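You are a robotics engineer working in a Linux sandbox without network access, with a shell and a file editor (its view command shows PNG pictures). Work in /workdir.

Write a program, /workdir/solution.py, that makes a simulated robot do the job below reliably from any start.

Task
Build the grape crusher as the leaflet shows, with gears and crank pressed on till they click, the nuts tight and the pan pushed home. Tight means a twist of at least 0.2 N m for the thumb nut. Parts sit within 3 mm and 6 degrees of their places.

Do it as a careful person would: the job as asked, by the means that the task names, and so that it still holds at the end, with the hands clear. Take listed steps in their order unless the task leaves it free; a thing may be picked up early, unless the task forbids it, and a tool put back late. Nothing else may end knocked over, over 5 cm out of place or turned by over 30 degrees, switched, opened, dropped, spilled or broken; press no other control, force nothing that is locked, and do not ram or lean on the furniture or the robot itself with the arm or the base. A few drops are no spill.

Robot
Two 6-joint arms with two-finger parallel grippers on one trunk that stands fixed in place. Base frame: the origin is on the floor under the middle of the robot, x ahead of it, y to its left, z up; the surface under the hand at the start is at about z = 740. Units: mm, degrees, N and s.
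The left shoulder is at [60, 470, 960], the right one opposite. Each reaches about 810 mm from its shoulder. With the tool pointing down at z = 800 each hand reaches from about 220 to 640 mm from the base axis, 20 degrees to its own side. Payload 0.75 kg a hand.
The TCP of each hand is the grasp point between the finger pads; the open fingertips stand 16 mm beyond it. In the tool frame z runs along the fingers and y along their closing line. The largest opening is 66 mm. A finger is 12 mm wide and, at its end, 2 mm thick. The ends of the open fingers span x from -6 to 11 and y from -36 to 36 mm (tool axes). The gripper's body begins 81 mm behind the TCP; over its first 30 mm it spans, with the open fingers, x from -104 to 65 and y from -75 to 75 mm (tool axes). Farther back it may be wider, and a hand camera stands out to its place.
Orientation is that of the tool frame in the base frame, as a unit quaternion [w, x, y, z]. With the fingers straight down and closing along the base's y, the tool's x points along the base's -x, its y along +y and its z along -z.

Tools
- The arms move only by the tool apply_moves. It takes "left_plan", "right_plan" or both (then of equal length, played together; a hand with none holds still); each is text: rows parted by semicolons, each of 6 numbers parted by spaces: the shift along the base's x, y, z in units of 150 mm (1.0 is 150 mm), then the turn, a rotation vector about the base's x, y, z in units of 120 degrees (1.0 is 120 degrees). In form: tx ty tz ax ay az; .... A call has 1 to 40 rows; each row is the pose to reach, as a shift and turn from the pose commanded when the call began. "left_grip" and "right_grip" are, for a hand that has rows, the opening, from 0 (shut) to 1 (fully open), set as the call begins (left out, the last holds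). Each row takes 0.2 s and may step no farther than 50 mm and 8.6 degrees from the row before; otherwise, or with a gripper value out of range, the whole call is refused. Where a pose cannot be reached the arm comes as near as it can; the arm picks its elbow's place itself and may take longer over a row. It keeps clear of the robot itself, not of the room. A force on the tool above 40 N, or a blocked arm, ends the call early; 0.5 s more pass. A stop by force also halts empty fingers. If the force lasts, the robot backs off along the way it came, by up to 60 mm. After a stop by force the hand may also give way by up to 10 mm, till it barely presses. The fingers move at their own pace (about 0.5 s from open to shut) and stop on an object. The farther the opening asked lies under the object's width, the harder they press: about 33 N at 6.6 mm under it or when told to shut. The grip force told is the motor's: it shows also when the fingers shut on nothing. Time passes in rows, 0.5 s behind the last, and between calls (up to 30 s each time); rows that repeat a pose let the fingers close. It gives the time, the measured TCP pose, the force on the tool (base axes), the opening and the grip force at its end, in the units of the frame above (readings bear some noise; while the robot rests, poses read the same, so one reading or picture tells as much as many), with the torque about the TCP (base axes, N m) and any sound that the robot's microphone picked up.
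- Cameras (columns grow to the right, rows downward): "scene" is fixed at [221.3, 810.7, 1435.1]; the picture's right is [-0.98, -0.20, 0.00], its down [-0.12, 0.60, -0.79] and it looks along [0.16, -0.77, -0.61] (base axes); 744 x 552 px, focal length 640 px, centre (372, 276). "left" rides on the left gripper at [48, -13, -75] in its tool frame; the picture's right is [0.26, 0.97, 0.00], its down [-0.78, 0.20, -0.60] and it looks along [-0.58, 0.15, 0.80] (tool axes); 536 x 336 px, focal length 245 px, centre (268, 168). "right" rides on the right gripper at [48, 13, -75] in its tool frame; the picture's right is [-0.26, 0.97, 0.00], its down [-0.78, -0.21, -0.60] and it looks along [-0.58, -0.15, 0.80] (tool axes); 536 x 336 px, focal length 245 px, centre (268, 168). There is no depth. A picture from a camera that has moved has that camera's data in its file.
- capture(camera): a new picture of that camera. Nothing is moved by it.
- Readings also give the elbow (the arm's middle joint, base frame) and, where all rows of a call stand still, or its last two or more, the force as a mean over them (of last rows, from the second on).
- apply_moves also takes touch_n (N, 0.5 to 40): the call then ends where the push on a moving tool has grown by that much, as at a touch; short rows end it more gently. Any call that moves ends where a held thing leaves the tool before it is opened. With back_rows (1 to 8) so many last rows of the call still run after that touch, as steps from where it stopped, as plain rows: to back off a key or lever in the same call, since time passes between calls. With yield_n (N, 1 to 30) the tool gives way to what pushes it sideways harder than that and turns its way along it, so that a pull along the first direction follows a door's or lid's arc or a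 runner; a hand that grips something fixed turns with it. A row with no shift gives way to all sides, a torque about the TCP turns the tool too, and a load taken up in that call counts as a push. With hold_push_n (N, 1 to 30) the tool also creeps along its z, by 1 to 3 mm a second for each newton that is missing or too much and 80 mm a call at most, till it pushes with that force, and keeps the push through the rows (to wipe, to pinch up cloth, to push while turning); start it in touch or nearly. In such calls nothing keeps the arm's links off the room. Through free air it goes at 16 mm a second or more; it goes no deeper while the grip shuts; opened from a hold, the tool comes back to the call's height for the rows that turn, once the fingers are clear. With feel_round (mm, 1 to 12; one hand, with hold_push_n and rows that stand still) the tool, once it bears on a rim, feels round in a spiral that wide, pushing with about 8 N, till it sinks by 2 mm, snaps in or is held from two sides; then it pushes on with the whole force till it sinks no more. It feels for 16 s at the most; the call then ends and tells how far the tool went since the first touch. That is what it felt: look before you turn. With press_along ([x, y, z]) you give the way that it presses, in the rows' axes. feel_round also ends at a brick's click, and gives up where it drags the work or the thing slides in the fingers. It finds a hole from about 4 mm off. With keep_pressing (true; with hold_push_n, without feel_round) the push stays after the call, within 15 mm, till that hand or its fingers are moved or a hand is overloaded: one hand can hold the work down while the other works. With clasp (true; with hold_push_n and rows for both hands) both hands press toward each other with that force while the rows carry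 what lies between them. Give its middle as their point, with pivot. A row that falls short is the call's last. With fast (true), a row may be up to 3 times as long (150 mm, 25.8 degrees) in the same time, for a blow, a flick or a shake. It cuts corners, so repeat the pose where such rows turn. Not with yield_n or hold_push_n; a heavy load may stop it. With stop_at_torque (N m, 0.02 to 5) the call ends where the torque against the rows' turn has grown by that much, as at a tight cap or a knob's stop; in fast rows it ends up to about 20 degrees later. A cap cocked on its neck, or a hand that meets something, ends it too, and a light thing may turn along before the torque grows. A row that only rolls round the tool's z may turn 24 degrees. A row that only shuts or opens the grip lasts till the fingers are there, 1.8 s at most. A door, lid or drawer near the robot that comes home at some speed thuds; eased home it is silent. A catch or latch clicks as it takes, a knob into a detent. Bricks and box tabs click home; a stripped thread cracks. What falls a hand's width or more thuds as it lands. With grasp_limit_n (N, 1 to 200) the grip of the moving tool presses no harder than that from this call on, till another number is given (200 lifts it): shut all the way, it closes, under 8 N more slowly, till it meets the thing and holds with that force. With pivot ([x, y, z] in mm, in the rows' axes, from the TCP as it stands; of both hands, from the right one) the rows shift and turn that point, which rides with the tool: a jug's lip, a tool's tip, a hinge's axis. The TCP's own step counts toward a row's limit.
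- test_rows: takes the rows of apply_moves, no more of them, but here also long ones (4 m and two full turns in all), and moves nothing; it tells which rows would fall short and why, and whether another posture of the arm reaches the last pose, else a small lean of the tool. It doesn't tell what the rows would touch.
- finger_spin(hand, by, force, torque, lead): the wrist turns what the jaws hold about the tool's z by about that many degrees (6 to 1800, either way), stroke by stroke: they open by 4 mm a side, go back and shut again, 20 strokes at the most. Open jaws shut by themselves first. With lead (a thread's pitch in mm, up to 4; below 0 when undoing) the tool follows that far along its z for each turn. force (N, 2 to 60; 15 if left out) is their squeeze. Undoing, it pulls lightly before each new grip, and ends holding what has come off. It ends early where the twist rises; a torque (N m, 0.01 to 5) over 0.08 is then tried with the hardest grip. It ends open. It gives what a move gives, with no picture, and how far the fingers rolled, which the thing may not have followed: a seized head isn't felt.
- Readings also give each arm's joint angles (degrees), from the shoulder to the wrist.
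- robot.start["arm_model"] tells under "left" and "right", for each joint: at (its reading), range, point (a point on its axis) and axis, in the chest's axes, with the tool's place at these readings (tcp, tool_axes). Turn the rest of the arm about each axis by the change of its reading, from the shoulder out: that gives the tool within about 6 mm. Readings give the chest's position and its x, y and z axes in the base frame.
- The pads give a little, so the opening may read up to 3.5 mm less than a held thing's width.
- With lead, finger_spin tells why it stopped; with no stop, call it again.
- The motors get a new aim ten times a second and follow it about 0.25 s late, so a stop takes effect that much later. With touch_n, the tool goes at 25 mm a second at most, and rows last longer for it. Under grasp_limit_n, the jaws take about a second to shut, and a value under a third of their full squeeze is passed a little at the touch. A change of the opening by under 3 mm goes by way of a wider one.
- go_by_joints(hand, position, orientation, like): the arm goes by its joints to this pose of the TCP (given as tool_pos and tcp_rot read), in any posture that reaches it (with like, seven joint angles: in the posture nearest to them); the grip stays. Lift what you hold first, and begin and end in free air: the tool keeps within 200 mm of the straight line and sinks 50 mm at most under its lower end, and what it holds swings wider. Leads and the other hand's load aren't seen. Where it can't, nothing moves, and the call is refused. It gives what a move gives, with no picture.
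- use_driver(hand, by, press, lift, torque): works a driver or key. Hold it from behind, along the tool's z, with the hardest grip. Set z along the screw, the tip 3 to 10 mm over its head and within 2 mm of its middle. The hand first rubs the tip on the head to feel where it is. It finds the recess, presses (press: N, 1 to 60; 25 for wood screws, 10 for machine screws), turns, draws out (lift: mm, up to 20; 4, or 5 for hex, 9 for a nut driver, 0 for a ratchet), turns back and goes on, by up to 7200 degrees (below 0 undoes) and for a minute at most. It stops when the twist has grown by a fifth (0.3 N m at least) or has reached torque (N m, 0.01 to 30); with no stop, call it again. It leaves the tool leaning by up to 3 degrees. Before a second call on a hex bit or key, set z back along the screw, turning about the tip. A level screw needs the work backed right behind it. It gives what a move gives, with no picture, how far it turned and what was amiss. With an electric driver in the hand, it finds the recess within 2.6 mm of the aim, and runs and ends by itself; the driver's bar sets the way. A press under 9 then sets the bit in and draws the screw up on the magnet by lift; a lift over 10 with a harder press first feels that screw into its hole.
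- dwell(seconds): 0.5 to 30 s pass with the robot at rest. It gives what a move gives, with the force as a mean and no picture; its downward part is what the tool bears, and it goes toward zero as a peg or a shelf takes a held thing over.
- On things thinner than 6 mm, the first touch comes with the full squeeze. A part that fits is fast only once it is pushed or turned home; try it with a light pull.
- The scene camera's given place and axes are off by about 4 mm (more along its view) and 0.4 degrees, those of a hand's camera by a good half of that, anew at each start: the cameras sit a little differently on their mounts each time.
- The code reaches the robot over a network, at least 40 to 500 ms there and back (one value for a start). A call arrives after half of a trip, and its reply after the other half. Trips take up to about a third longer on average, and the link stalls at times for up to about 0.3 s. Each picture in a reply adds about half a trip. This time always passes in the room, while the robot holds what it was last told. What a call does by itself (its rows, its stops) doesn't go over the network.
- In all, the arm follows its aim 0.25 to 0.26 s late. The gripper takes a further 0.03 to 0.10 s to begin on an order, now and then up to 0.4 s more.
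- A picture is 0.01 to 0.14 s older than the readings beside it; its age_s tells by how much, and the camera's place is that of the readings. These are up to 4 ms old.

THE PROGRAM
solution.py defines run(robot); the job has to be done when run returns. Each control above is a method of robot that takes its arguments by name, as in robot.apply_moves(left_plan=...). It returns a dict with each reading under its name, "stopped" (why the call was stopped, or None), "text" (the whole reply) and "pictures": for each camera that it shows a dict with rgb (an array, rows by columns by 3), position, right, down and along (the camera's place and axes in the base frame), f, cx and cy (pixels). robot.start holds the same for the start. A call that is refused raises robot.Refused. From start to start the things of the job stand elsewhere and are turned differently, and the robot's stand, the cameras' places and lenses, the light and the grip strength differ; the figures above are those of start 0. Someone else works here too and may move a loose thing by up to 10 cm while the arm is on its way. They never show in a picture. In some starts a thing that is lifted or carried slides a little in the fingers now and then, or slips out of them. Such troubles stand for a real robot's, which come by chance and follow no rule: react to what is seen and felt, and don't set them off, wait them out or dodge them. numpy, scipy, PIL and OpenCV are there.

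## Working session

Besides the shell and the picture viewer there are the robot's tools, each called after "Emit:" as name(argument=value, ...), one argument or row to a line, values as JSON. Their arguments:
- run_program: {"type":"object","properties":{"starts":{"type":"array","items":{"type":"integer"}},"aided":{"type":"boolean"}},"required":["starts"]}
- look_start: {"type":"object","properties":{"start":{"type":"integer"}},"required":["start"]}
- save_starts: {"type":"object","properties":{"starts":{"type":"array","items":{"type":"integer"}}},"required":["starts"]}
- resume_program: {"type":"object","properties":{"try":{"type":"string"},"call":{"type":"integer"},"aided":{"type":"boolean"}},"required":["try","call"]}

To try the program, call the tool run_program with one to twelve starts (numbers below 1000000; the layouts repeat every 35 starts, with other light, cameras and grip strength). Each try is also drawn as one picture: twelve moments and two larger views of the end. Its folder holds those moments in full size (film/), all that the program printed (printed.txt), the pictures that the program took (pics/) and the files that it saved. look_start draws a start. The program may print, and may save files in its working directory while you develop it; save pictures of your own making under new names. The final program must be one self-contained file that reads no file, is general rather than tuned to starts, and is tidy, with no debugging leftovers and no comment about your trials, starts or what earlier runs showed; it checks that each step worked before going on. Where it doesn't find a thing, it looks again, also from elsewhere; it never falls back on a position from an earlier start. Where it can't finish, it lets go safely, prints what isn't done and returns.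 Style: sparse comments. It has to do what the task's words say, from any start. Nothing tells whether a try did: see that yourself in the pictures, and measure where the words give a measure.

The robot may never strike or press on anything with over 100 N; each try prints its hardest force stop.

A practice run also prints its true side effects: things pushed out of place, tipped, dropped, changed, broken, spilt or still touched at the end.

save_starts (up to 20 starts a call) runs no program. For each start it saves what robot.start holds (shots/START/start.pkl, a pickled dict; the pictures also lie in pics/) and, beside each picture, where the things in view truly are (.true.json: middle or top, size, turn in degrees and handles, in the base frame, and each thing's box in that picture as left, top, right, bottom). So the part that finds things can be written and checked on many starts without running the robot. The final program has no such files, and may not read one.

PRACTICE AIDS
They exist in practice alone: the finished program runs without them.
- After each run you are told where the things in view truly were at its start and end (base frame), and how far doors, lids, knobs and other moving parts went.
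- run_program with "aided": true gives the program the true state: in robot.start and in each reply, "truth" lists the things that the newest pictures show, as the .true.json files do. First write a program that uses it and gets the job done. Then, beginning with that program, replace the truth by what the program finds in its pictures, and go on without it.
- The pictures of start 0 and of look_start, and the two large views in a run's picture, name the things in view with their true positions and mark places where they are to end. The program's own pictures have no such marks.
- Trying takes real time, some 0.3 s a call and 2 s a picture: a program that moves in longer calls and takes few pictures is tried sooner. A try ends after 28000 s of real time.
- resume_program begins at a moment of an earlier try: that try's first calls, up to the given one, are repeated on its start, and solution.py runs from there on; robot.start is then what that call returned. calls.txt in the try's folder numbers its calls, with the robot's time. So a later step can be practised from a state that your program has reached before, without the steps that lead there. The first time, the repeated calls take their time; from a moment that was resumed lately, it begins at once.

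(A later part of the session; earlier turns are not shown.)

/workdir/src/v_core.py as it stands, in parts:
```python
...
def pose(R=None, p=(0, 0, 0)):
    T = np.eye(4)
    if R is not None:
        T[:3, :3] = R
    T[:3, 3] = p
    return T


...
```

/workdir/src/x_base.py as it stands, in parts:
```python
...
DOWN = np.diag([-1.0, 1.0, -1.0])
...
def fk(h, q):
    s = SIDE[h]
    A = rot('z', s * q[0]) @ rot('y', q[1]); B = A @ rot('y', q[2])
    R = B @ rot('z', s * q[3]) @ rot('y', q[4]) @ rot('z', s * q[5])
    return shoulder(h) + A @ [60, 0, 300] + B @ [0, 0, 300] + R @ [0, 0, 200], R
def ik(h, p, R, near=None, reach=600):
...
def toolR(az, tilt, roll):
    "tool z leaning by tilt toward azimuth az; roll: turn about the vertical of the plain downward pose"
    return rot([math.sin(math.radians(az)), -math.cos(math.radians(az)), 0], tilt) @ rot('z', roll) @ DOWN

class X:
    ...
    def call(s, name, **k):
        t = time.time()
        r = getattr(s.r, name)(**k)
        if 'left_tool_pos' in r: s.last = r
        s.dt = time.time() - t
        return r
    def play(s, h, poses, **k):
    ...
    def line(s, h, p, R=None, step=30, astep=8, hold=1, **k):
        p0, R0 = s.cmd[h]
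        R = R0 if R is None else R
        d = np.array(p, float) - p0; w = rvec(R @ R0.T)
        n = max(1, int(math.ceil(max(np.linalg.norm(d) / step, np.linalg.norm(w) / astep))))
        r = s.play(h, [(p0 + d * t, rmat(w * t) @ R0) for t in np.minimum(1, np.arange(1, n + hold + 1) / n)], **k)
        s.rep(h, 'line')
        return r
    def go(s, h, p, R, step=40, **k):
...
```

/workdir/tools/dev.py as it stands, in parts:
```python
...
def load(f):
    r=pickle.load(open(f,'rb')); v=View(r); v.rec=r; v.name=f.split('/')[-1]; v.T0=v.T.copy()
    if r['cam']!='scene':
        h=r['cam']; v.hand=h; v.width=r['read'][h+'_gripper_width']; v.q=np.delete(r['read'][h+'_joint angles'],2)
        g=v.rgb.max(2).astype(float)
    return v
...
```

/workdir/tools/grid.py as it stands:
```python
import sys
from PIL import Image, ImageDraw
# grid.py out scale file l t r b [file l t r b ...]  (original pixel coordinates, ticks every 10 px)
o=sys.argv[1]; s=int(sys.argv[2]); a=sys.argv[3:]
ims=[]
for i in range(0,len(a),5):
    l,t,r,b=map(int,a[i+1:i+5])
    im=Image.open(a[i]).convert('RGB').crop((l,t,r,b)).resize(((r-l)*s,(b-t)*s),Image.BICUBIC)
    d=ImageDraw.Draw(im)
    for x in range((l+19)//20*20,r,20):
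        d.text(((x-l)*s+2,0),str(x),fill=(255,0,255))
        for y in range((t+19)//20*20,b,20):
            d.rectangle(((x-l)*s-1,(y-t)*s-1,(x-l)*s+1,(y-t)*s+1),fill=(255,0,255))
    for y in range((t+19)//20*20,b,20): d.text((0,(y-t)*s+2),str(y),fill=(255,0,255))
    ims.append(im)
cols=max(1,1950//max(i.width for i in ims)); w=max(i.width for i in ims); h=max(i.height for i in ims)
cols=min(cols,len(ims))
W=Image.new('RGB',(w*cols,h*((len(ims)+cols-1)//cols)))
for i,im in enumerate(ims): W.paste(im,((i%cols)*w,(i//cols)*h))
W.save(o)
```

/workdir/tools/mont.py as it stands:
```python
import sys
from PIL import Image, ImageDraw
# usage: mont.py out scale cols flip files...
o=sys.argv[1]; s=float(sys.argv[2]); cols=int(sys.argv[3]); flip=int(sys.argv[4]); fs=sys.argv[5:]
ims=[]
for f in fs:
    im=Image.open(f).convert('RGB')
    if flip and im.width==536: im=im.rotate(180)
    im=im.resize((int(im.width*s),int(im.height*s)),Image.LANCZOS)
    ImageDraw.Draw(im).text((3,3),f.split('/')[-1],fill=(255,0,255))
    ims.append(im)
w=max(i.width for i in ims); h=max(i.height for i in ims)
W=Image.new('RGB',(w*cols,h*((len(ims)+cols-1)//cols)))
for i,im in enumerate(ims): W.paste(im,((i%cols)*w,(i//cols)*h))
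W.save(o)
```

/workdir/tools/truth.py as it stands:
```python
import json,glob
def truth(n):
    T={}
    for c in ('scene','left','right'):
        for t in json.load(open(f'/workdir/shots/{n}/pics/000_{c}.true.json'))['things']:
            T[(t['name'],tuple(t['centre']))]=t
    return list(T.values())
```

```bash
cd /workdir; cat > src/e1.py <<'E'

def run(robot):
    x = X(robot); L = []
    x.rep = lambda *a: None
    def rec(tag):
        L.append((tag, h, x.cmd[h], x.pose(h), x.last[h + '_force'], x.last[h + '_wrist_torque'], x.last['time'], x.q(h)))
    h = 'right'
    for tag, p, R in (('far', [520, -130, 960.], toolR(40, 30, 0)), ('near', [330, -330, 900.], DOWN)):
        Q = Rot.from_matrix(R).as_quat()
        x.call('go_by_joints', hand=h, position=list(p), orientation=[Q[3], Q[0], Q[1], Q[2]]); x.cmd[h] = (np.array(p), R); rec('gbj')
        x.call('dwell', seconds=1); rec('dwell')
        q = ik(h, p, R)
        for d in [.5, 1, 1.5, 2, 2.5, 2, 1.5, 1, .5, 0, -.5, -1, -1.5, -2, -1.5, -1, -.5, 0, .5, 1]:
            x.play(h, [fk(h, q + d * np.array([1, 1, -1, 1, 1, 1]))] * 2); rec(tag)
        for d in [5, 5, 5, -5, -5, -5]:
            x.play(h, [fk(h, q + d * np.array([1, 1, -1, 1, 1, 1]) * s) for s in ((.5, 1) if len(L[-1][0]) < 9 else (1,))][-1:] if abs(d) < 0 else [fk(h, ik(h, *x.cmd[h]) * .5 + .5 * (q + d * np.array([.5, .5, -.5, .5, .5, .5]))), fk(h, q + d * np.array([.5, .5, -.5, .5, .5, .5]))]); rec('step')
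    x.go(h, [290, -330, 800], DOWN, right_grip=0.0)
    for z in [775, 765, 760, 755, 750, 745, 740, 735, 730, 725, 720, 730, 740, 750, 760, 800]:
        x.line(h, [290, -330, z], DOWN); rec('press')
    pickle.dump(L, open('log.pkl', 'wb'))
E
cat src/x_base.py src/e1.py > solution.py
```

```text
(no output)
```

Emit:
run_program(
  starts=[1,4,15],
)

```text
start 1: the program ran to its end; ended at 74 s after 73 calls; force stops 8, the hardest at 58 N; side effects: none; picture: runs/008_start1/film.png
truly, at the start (base frame, mm): mash pan middle [360.0, 218.0, 773.0], turned 62.0 degrees; bearing block middle [385.0, -182.0, 748.0], turned -125.0 degrees; bearing block middle [485.0, -16.0, 749.0], turned -16.0 degrees; bearing block middle [370.0, -103.0, 748.0], turned -151.0 degrees; bearing block middle [512.0, 282.0, 754.0], turned 90.0 degrees; short shaft roller middle [468.0, -344.0, 776.0], turned -92.0 degrees; long shaft roller middle [456.0, -413.0, 776.0], turned -92.0 degrees; clamp bar middle [442.0, -275.0, 749.0], turned -178.0 degrees; clamp bar middle [665.0, -358.0, 749.0], turned 86.0 degrees; hopper middle [561.0, 136.0, 776.0], turned 7.0 degrees; gear middle [512.0, -481.0, 795.0], turned -92.0 degrees; gear middle [510.0, -545.0, 795.0], turned -92.0 degrees; crank middle [382.0, 52.0, 798.0], turned -90.0 degrees; thumb nut middle [306.0, -510.0, 748.0], turned -43.0 degrees; thumb nut middle [311.0, -571.0, 748.0], turned 134.0 degrees; thumb nut middle [589.0, -495.0, 759.0], turned -79.0 degrees
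truly, at the end (base frame, mm): mash pan middle [360.0, 218.0, 773.0], turned 62.0 degrees; bearing block middle [385.0, -182.0, 748.0], turned -125.0 degrees; bearing block middle [485.0, -16.0, 749.0], turned -16.0 degrees; bearing block middle [370.0, -103.0, 748.0], turned -151.0 degrees; bearing block middle [512.0, 282.0, 754.0], turned 90.0 degrees; short shaft roller middle [468.0, -344.0, 776.0], turned -92.0 degrees; long shaft roller middle [456.0, -413.0, 776.0], turned -92.0 degrees; clamp bar middle [442.0, -275.0, 749.0], turned -178.0 degrees; clamp bar middle [665.0, -358.0, 749.0], turned 86.0 degrees; hopper middle [561.0, 136.0, 776.0], turned 7.0 degrees; gear middle [512.0, -481.0, 795.0], turned -92.0 degrees; gear middle [510.0, -545.0, 795.0], turned -92.0 degrees; crank middle [382.0, 52.0, 798.0], turned -90.0 degrees; thumb nut middle [306.0, -510.0, 748.0], turned -43.0 degrees; thumb nut middle [589.0, -495.0, 759.0], turned -79.0 degrees; roller board middle [500.0, -443.0, 775.0], turned -92.0 degrees
ed pose is now the measured one ["right joints allow a turn about the tool's z of: [140.0, -200.0]", 'stops so far: 3, the hardest at 58 N', 'stopped in row 2 (right hand): the force on the tool passed its limit at 58 N (the readings are from after the stop); the commanded pose is now the measured one']
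STOP stopped in row 2 (right hand): the force on the tool passed its limit at 51 N (the readings are from after the stop); the commanded pose is now the measured one ["right joints allow a turn about the tool's z of: [140.0, -200.0]", 'stops so far: 4, the hardest at 58 N', 'stopped in row 2 (right hand): the force on the tool passed its limit at 51 N (the readings are from after the stop); the commanded pose is now the measured one']
STOP stopped in row 3 (right hand): the force on the tool passed its limit at 51 N (the readings are from after the stop); the commanded pose is now the measured one ["right joints allow a turn about the tool's z of: [140.0, -200.0]", 'stops so far: 5, the hardest at 58 N', 'stopped in row 3 (right hand): the force on the tool passed its limit at 51 N (the readings are from after the stop); the commanded pose is now the measured one']
STOP stopped in row 3 (right hand): the force on the tool passed its limit at 56 N (the readings are from after the stop); the commanded pose is now the measured one ["right joints allow a turn about the tool's z of: [140.0, -200.0]", 'stops so far: 6, the hardest at 58 N', 'stopped in row 3 (right hand): the force on the tool passed its limit at 56 N (the readings are from after the stop); the commanded pose is now the measured one']
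STOP stopped in row 2 (right hand): the force on the tool passed its limit at 50 N (the readings are from after the stop); the commanded pose is now the measured one ["right joints allow a turn about the tool's z of: [140.0, -200.0]", 'stops so far: 7, the hardest at 58 N', 'stopped in row 2 (right hand): the force on the tool passed its limit at 50 N (the readings are from after the stop); the commanded pose is now the measured one']
STOP stopped in row 2 (right hand): the force on the tool passed its limit at 50 N (the readings are from after the stop); the commanded pose is now the measured one ["right joints allow a turn about the tool's z of: [140.0, -200.0]", 'stops so far: 8, the hardest at 58 N', 'stopped in row 2 (right hand): the force on the tool passed its limit at 50 N (the readings are from after the stop); the commanded pose is now the measured one']

start 4: the program ran to its end; ended at 94 s after 73 calls; force stops 10, the hardest at 60 N; side effects: none; picture: runs/008_start4/film.png
truly, at the start (base frame, mm): mash pan middle [425.0, 360.0, 773.0], turned -27.0 degrees; bearing block middle [560.0, 121.0, 749.0], turned 3.0 degrees; bearing block middle [332.0, 0.0, 748.0], turned 7.0 degrees; bearing block middle [365.0, -77.0, 748.0], turned 121.0 degrees; bearing block middle [531.0, 391.0, 759.0], turned -42.0 degrees; short shaft roller middle [451.0, -275.0, 776.0], turned -82.0 degrees; long shaft roller middle [451.0, -346.0, 776.0], turned -82.0 degrees; clamp bar middle [587.0, -356.0, 760.0], turned -82.0 degrees; clamp bar middle [649.0, -388.0, 760.0], turned 83.0 degrees; hopper middle [680.0, 311.0, 774.0], turned -168.0 degrees; gear middle [517.0, -404.0, 795.0], turned -82.0 degrees; gear middle [526.0, -467.0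, 795.0], turned -82.0 degrees; crank middle [445.0, 170.0, 798.0], turned -85.0 degrees; thumb nut middle [699.0, -312.0, 748.0], turned -113.0 degrees; thumb nut middle [650.0, -249.0, 748.0], turned 156.0 degrees; thumb nut middle [355.0, -154.0, 748.0], turned 16.0 degrees
truly, at the end (base frame, mm): mash pan middle [425.0, 360.0, 773.0], turned -27.0 degrees; bearing block middle [560.0, 121.0, 749.0], turned 3.0 degrees; bearing block middle [332.0, 0.0, 748.0], turned 7.0 degrees; bearing block middle [365.0, -77.0, 748.0], turned 121.0 degrees; bearing block middle [531.0, 391.0, 759.0], turned -42.0 degrees; short shaft roller middle [451.0, -275.0, 776.0], turned -82.0 degrees; long shaft roller middle [451.0, -346.0, 776.0], turned -82.0 degrees; clamp bar middle [587.0, -356.0, 760.0], turned -82.0 degrees; clamp bar middle [649.0, -388.0, 760.0], turned 83.0 degrees; hopper middle [680.0, 311.0, 774.0], turned -168.0 degrees; gear middle [517.0, -404.0, 795.0], turned -82.0 degrees; gear middle [526.0, -467.0, 795.0], turned -82.0 degrees; crank middle [445.0, 170.0, 798.0], turned -85.0 degrees; thumb nut middle [699.0, -312.0, 748.0], turned -113.0 degrees; thumb nut middle [650.0, -249.0, 748.0], turned 156.0 degrees; thumb nut middle [355.0, -154.0, 748.0], turned 16.0 degrees
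d pose is now the measured one ["right joints allow a turn about the tool's z of: [140.0, -200.0]", 'stops so far: 5, the hardest at 60 N', 'stopped in row 2 (right hand): the force on the tool passed its limit at 60 N (the readings are from after the stop); the commanded pose is now the measured one']
STOP stopped in row 3 (right hand): the force on the tool passed its limit at 55 N (the readings are from after the stop); the commanded pose is now the measured one ["right joints allow a turn about the tool's z of: [140.0, -200.0]", 'stops so far: 6, the hardest at 60 N', 'stopped in row 3 (right hand): the force on the tool passed its limit at 55 N (the readings are from after the stop); the commanded pose is now the measured one']
STOP stopped in row 3 (right hand): the force on the tool passed its limit at 50 N (the readings are from after the stop); the commanded pose is now the measured one ["right joints allow a turn about the tool's z of: [140.0, -200.0]", 'stops so far: 7, the hardest at 60 N', 'stopped in row 3 (right hand): the force on the tool passed its limit at 50 N (the readings are from after the stop); the commanded pose is now the measured one']
STOP stopped in row 2 (right hand): the force on the tool passed its limit at 52 N (the readings are from after the stop); the commanded pose is now the measured one ["right joints allow a turn about the tool's z of: [140.0, -200.0]", 'stops so far: 8, the hardest at 60 N', 'stopped in row 2 (right hand): the force on the tool passed its limit at 52 N (the readings are from after the stop); the commanded pose is now the measured one']
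STOP stopped in row 2 (right hand): the force on the tool passed its limit at 51 N (the readings are from after the stop); the commanded pose is now the measured one ["right joints allow a turn about the tool's z of: [140.0, -200.0]", 'stops so far: 9, the hardest at 60 N', 'stopped in row 2 (right hand): the force on the tool passed its limit at 51 N (the readings are from after the stop); the commanded pose is now the measured one']
STOP stopped in row 2 (right hand): the force on the tool passed its limit at 43 N (the readings are from after the stop); the commanded pose is now the measured one ["right joints allow a turn about the tool's z of: [140.0, -200.0]", 'stops so far: 10, the hardest at 60 N', 'stopped in row 2 (right hand): the force on the tool passed its limit at 43 N (the readings are from after the stop); the commanded pose is now the measured one']

start 15: the program ran to its end; ended at 76 s after 73 calls; force stops 0; side effects: none; picture: runs/008_start15/film.png
truly, at the start (base frame, mm): mash pan middle [433.0, 277.0, 773.0], turned 88.0 degrees; bearing block middle [492.0, 174.0, 759.0], turned 25.0 degrees; bearing block middle [375.0, 70.0, 756.0], turned 22.0 degrees; bearing block middle [498.0, 358.0, 748.0], turned 33.0 degrees; bearing block middle [348.0, 12.0, 748.0], turned 142.0 degrees; short shaft roller middle [518.0, -282.0, 776.0], turned -87.0 degrees; long shaft roller middle [512.0, -353.0, 776.0], turned -87.0 degrees; clamp bar middle [401.0, -363.0, 749.0], turned -87.0 degrees; clamp bar middle [755.0, -416.0, 750.0], turned -120.0 degrees; hopper middle [676.0, 257.0, 776.0], turned 173.0 degrees; gear middle [574.0, -416.0, 795.0], turned -87.0 degrees; gear middle [577.0, -479.0, 795.0], turned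 -87.0 degrees; crank middle [460.0, 97.0, 798.0], turned -93.0 degrees; thumb nut middle [667.0, -462.0, 759.0], turned 59.0 degrees; thumb nut middle [668.0, -298.0, 759.0], turned -128.0 degrees; thumb nut middle [673.0, -369.0, 759.0], turned -83.0 degrees
truly, at the end (base frame, mm): mash pan middle [433.0, 277.0, 773.0], turned 88.0 degrees; bearing block middle [492.0, 174.0, 759.0], turned 25.0 degrees; bearing block middle [375.0, 70.0, 756.0], turned 22.0 degrees; bearing block middle [498.0, 358.0, 748.0], turned 33.0 degrees; bearing block middle [348.0, 12.0, 748.0], turned 142.0 degrees; short shaft roller middle [518.0, -282.0, 776.0], turned -87.0 degrees; long shaft roller middle [512.0, -353.0, 776.0], turned -87.0 degrees; clamp bar middle [401.0, -363.0, 749.0], turned -87.0 degrees; clamp bar middle [755.0, -416.0, 750.0], turned -120.0 degrees; hopper middle [676.0, 257.0, 776.0], turned 173.0 degrees; gear middle [574.0, -416.0, 795.0], turned -87.0 degrees; gear middle [577.0, -479.0, 795.0], turned -87.0 degrees; crank middle [460.0, 97.0, 798.0], turned -93.0 degrees; thumb nut middle [667.0, -462.0, 759.0], turned 59.0 degrees; thumb nut middle [668.0, -298.0, 759.0], turned -128.0 degrees; thumb nut middle [673.0, -369.0, 759.0], turned -83.0 degrees
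```

```bash
cd /workdir; cat > tools/b4.py <<'E'
exec(open('/workdir/tools/dev.py').read())
import glob
for k,f in enumerate(sorted(glob.glob('runs/008*/log.pkl'))):
    L=pickle.load(open(f,'rb')); print(f)
    E=[]
    for tag,h,c,m,F,T,t,q in L:
        qc=ik(h,*c); qm=ik(h,*m); E.append(qm-qc)
        if k==0 and tag not in('near',): print(tag,t,'e',qm-qc,*((c[0][2],m[0]-c[0],F) if tag=='press' else ()))
    E=np.array(E)
    for o in (2,30):
        up=(E[o+3]+E[o+4]+E[o+19])/3; dn=(E[o+12]+E[o+13]+E[o+11])/3
        print(' mid',(up+dn)/2,'half',np.abs(up-dn)/2)
E
python3 tools/b4.py
```

```text
runs/008_start1/log.pkl
gbj 1.8 e [0.31 0.47 1.14 0.07 0.32 0.13]
dwell 3.4 e [0.26 0.53 1.03 0.23 0.32 0.  ]
far 4.3 e [-0.19  0.47  1.2  -0.4   0.21  0.22]
far 5.3 e [-0.12  0.57  1.03 -0.74  0.17  0.33]
far 6.2 e [-0.11  0.49  1.2  -0.28  0.03  0.35]
far 7.2 e [-0.31  0.22  1.68 -0.39 -0.45  0.06]
far 8.2 e [-0.29  0.52  1.01 -0.23  0.23 -0.18]
far 9.1 e [ 0.19  1.06  0.53 -0.08  0.39  0.1 ]
far 10.1 e [ 0.41  1.49  0.22 -0.02  0.3   0.39]
far 11.1 e [ 0.31  2.03 -0.    0.26  0.46  0.26]
far 12.0 e [0.2  2.1  0.01 0.31 0.29 0.  ]
far 13.0 e [0.22 2.05 0.03 0.33 0.32 0.01]
far 14.0 e [ 0.22  2.15 -0.1   0.16  0.29  0.12]
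far 14.9 e [ 0.32  1.91  0.16  0.13  0.16 -0.  ]
far 15.9 e [ 0.19  1.93  0.2  -0.03  0.11 -0.14]
far 17.0 e [ 0.46  1.91  0.25 -0.11  0.11  0.3 ]
far 17.9 e [-0.05  1.35  0.87 -0.37  0.04  0.27]
far 18.9 e [-0.14  0.86  1.29 -0.64  0.03  0.18]
far 19.9 e [-0.14  0.32  1.42 -0.26 -0.23  0.21]
far 20.8 e [-0.34  0.41  1.34 -0.34 -0.25 -0.09]
far 21.8 e [-0.44  0.5   1.21 -0.02  0.05 -0.12]
far 22.7 e [-0.42  0.46  1.38 -0.21 -0.21 -0.48]
step 23.7 e [-0.32  0.55  1.26 -0.21 -0.28 -0.37]
step 24.7 e [-0.32  0.71  1.    0.01  0.09 -0.34]
step 25.6 e [-0.29  0.67  1.11 -0.09 -0.08 -0.27]
step 26.6 e [ 0.03  2.17 -0.26  0.54  0.38  0.03]
step 27.6 e [ 0.07  2.13 -0.18  0.38  0.31 -0.08]
step 28.5 e [ 0.06  2.1  -0.14  0.38  0.3  -0.09]
gbj 30.1 e [ 0.39  1.12 -0.03 -0.04 -0.16  0.18]
dwell 31.7 e [ 0.29  1.07  0.1   0.02 -0.14  0.05]
step 51.9 e [-0.41  0.07  1.15 -0.22 -0.06 -0.47]
step 52.9 e [-0.39  0.1   1.11 -0.22 -0.06 -0.45]
step 53.9 e [-0.39  0.12  1.05 -0.22 -0.03 -0.45]
step 54.8 e [ 0.23  1.24 -0.29  0.43  0.58  0.02]
step 55.8 e [ 0.18  1.06  0.02  0.37  0.09 -0.11]
step 56.8 e [ 0.16  1.07  0.05  0.37  0.04 -0.13]
press 59.1 e [-0.4  -0.11 -0.35  0.04  0.71 -0.32] 775.0 [ 1.5 -1.2  1.4] [-0.1, -0.2, 2.6]
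press 60.0 e [-0.24 -0.14 -0.23 -0.17  0.69  0.03] 765.0 [ 0.7 -1.2  1.2] [1.7, -0.5, 1.1]
press 61.0 e [-0.32  0.15 -0.28 -0.04  0.54 -0.16] 760.0 [ 0.7 -1.4 -0.1] [0.2, -0.6, 1.7]
press 62.0 e [-0.33 -0.27 -0.24 -0.04  0.93 -0.17] 755.0 [ 0.6 -1.5  1.8] [1.2, -3.2, 13.4]
press 62.9 e [-0.39 -1.37 -0.12  0.05  1.75 -0.32] 750.0 [ 0.8 -1.6  6.7] [-5.0, -5.9, 35.8]
press 63.9 e [0. 0. 0. 0. 0. 0.] 756.7 [0. 0. 0.] [-5.5, -6.3, 32.6]
press 64.9 e [0. 0. 0. 0. 0. 0.] 756.8 [0. 0. 0.] [-0.7, 0.4, 3.0]
press 65.8 e [0. 0. 0. 0. 0. 0.] 756.8 [0. 0. 0.] [-2.7, -1.4, 1.7]
press 66.8 e [0. 0. 0. 0. 0. 0.] 756.7 [0. 0. 0.] [-0.9, -1.8, 2.9]
press 67.8 e [0. 0. 0. 0. 0. 0.] 756.7 [0. 0. 0.] [-1.0, -0.6, 4.9]
press 68.7 e [0. 0. 0. 0. 0. 0.] 756.9 [0. 0. 0.] [-1.7, -1.4, 1.1]
press 69.6 e [0. 0. 0. 0. 0. 0.] 756.7 [0. 0. 0.] [-0.8, -1.3, 2.9]
press 70.6 e [0. 0. 0. 0. 0. 0.] 756.7 [0. 0. 0.] [-1.1, -1.6, 2.7]
press 71.6 e [-0.27 -1.89  1.06 -0.54  0.7   0.22] 750.0 [-2.7 -4.   6.6] [-11.9, -9.7, 35.6]
press 72.6 e [-0.27  0.4   0.58 -0.37 -0.34 -0.04] 760.0 [-3.3 -4.1 -3.1] [-0.9, -0.8, -1.3]
press 73.7 e [-0.18  0.35  0.62 -0.35 -0.18  0.23] 800.0 [-3.7 -4.  -3.4] [-0.1, 0.0, -3.0]
 mid [-0.01  1.16  0.78 -0.14 -0.01 -0.07] half [0.33 0.76 0.58 0.14 0.13 0.13]
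 mid [-0.01  0.71  0.42 -0.08  0.03 -0.06] half [0.26 0.47 0.52 0.23 0.09 0.19]
runs/008_start15/log.pkl
 mid [ 0.03  1.33  0.41 -0.05  0.35  0.09] half [0.2  0.75 0.43 0.13 0.08 0.22]
 mid [ 0.04  0.82  0.32 -0.07  0.12  0.16] half [0.29 0.49 0.49 0.12 0.2  0.37]
runs/008_start4/log.pkl
 mid [-0.03  1.25  0.63  0.09  0.06 -0.12] half [0.29 0.78 0.71 0.3  0.51 0.19]
 mid [0.05 0.65 0.44 0.08 0.09 0.01] half [0.34 0.46 0.55 0.21 0.18 0.29]
```

```bash
cd /workdir && ls && ls src tools runs && cat src/x_base.py
```

```text
pics
runs
shots
solution.py
src
start0
tools
v
runs:
003_start22
004_start0
005_start0
006_start0
007_start1
007_start2
007_start3
007_start4
008_start1
008_start15
008_start4

src:
e1.py
v_core.py
x_base.py

tools:
b1.py
b2.py
b3.py
b4.py
b5.py
crop.py
dev.py
grid.py
mont.py
truth.py
import math
import time
import pickle
import numpy as np
import cv2
from scipy.spatial.transform import Rotation as Rot

DOWN = np.diag([-1.0, 1.0, -1.0])
SIDE = {'left': -1, 'right': 1}
LIM = np.array([[-175, 175], [-104, 70], [2, 178], [-175, 175], [-105, 126], [-175, 175.]])

def rot(axis, deg):
    a = np.asarray({'x': (1,0,0), 'y': (0,1,0), 'z': (0,0,1)}[axis] if isinstance(axis, str) else axis, float)
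    return Rot.from_rotvec(a / np.linalg.norm(a) * math.radians(deg)).as_matrix()
def qmat(q):
    return Rot.from_quat([q[1], q[2], q[3], q[0]]).as_matrix()
def rvec(R):
    return np.degrees(Rot.from_matrix(R).as_rotvec())
def rmat(v):
    return Rot.from_rotvec(np.radians(v)).as_matrix()
def shoulder(h):
    return np.array([60, -470 * SIDE[h], 960.])
def fk(h, q):
    s = SIDE[h]
    A = rot('z', s * q[0]) @ rot('y', q[1]); B = A @ rot('y', q[2])
    R = B @ rot('z', s * q[3]) @ rot('y', q[4]) @ rot('z', s * q[5])
    return shoulder(h) + A @ [60, 0, 300] + B @ [0, 0, 300] + R @ [0, 0, 200], R
def ik(h, p, R, near=None, reach=600):
    s = SIDE[h]
    w = np.asarray(p) - R[:, 2] * 200 - shoulder(h)
    d = np.linalg.norm(w); L = math.hypot(60, 300); o = math.degrees(math.atan2(60, 300))
    if d > reach or d < 120: return None
    q0 = math.degrees(math.atan2(w[1], w[0]))
    bend = 180 - math.degrees(math.acos((L * L + 300 ** 2 - d * d) / (2 * L * 300)))
    q1 = math.degrees(math.atan2(math.hypot(w[0], w[1]), w[2]) - math.acos((L * L + d * d - 300 ** 2) / (2 * L * d))) - o
    q2 = bend + o
    M = (rot('z', q0) @ rot('y', q1 + q2)).T @ R
    out = []
    for sg in (1, -1):
        b = sg * math.degrees(math.acos(np.clip(M[2, 2], -1, 1)))
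        a = math.degrees(math.atan2(sg * M[1, 2], sg * M[0, 2])); c = math.degrees(math.atan2(sg * M[2, 1], -sg * M[2, 0]))
        q = np.array([s * q0, q1, q2, s * a, b, s * c])
        if (q > LIM[:, 0] + 2).all() and (q < LIM[:, 1] - 2).all(): out.append(q)
    if not out: return None
    if near is None: return out[0]
    return min(out, key=lambda q: np.abs(q - near).sum())
def camoff(h):
    return np.array([48, -13 if h == 'left' else 13, -75.0])
def toolR(az, tilt, roll):
    "tool z leaning by tilt toward azimuth az; roll: turn about the vertical of the plain downward pose"
    return rot([math.sin(math.radians(az)), -math.cos(math.radians(az)), 0], tilt) @ rot('z', roll) @ DOWN

class X:
    def __init__(s, robot):
        s.r = robot; s.last = robot.start; s.log = []; s.n = 0
        s.cmd = {h: s.pose(h) for h in SIDE}
    def pose(s, h):
        return np.array(s.last[h + '_tool_pos']), qmat(s.last[h + '_tcp_rot'])
    def q(s, h):
        return np.delete(np.array(s.last[h + '_joint angles']), 2)
    def call(s, name, **k):
        t = time.time()
        r = getattr(s.r, name)(**k)
        if 'left_tool_pos' in r: s.last = r
        s.dt = time.time() - t
        return r
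    def play(s, h, poses, **k):
        for i in range(0, len(poses), 40):
            p0, R0 = s.cmd[h]
            rows = [np.r_[(p - p0) / 150, rvec(R @ R0.T) / 120] for p, R in poses[i:i + 40]]
            r = s.call('apply_moves', **{h + '_plan': '; '.join(' '.join('%.5f' % x for x in r) for r in rows)}, **k)
            s.cmd[h] = poses[i:i + 40][-1]
            if r['stopped'] or 'out of reach' in r['text']:
                s.cmd[h] = s.pose(h); print('STOP', r['stopped'], [l for l in r['text'].split('\n') if not l.startswith(('left_', 'right_', 'chest', 'time'))])
                break
        return r
    def rep(s, h, tag):
        p, R = s.cmd[h]; p1, R1 = s.pose(h); r = s.last
        print(h, tag, np.round(p, 1), 'err', np.round(p1 - p, 1), np.round(rvec(R1 @ R.T), 1), 'F', r[h + '_force'], 'T', r[h + '_wrist_torque'], 'w', r[h + '_gripper_width'], 'j', s.q(h), 't', r['time'], round(s.dt, 2))
    def line(s, h, p, R=None, step=30, astep=8, hold=1, **k):
        p0, R0 = s.cmd[h]
        R = R0 if R is None else R
        d = np.array(p, float) - p0; w = rvec(R @ R0.T)
        n = max(1, int(math.ceil(max(np.linalg.norm(d) / step, np.linalg.norm(w) / astep))))
        r = s.play(h, [(p0 + d * t, rmat(w * t) @ R0) for t in np.minimum(1, np.arange(1, n + hold + 1) / n)], **k)
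        s.rep(h, 'line')
        return r
    def go(s, h, p, R, step=40, **k):
        q0 = ik(h, *s.cmd[h], near=s.q(h), reach=605.9)
        if q0 is None: q0 = s.q(h)
        q1 = ik(h, p, R, near=q0)
        if q1 is None:
            print('NO IK', h, p); return None
        n = 1
        while True:
            P = [s.cmd[h]] + [fk(h, q0 + (q1 - q0) * t) for t in np.arange(1, n + 1) / n]
            if all(np.linalg.norm(a[0] - b[0]) < step and np.linalg.norm(rvec(a[1] @ b[1].T)) < 8.3 for a, b in zip(P, P[1:])): break
            n += 1
        r = s.play(h, P[1:] + P[-1:], **k)
        s.rep(h, 'go')
        return r
    def snap(s, cam, name=None):
        r = s.call('capture', camera=cam)
        rec = dict(r['pictures'][cam]); rec['cam'] = cam; rec['read'] = {k: v for k, v in s.last.items() if k not in ('pictures', 'arm_model')}
        rec['truth'] = r.get('truth')
        name = name or 'p%03d' % s.n
        s.n += 1
        pickle.dump(rec, open(name + '.pkl', 'wb'))
        cv2.imwrite(name + '.png', rec['rgb'][:, :, ::-1])
        print('snap', name, round(s.dt, 2))
        return r
    def look(s, h, target, dist, R, **k):
        off = camoff(h)
        d = R @ (-off / np.linalg.norm(off))
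        return s.go(h, np.array(target) - d * dist - R @ off, R, **k)
    def settle(s, h, p, R, n=2, tol=1.5, **k):
        for i in range(n):
            p1, R1 = s.pose(h)
            if np.linalg.norm(p1 - p) < tol: break
            c, C = s.cmd[h]
            s.line(h, c + (p - p1), R @ R1.T @ C, **k)
    def view(s, h, t, dist, az, tilt, roll, name=None, via=None):
        R = toolR(az, tilt, roll); off = camoff(h); d = R @ (-off / np.linalg.norm(off))
        p = np.array(t) - d * dist - R @ off
        if ik(h, p, R) is None:
            print('no ik', name); return
        if via:
            c, C = s.cmd[h]
            if c[2] < via and ik(h, [c[0], c[1], via], C) is not None: s.go(h, [c[0], c[1], via], C)
            elif c[2] < via: s.go(h, c + (shoulder(h) - c) * [.15, .15, 0] + [0, 0, via - c[2]], C)
            pp = np.array([p[0], p[1], max(p[2], via)])
            if ik(h, pp, R) is None: pp += (shoulder(h) - p) * [.15, .15, 0]
            s.go(h, pp, R)
        s.go(h, p + [0, 0, 8], R)
        s.snap(h, name)
```

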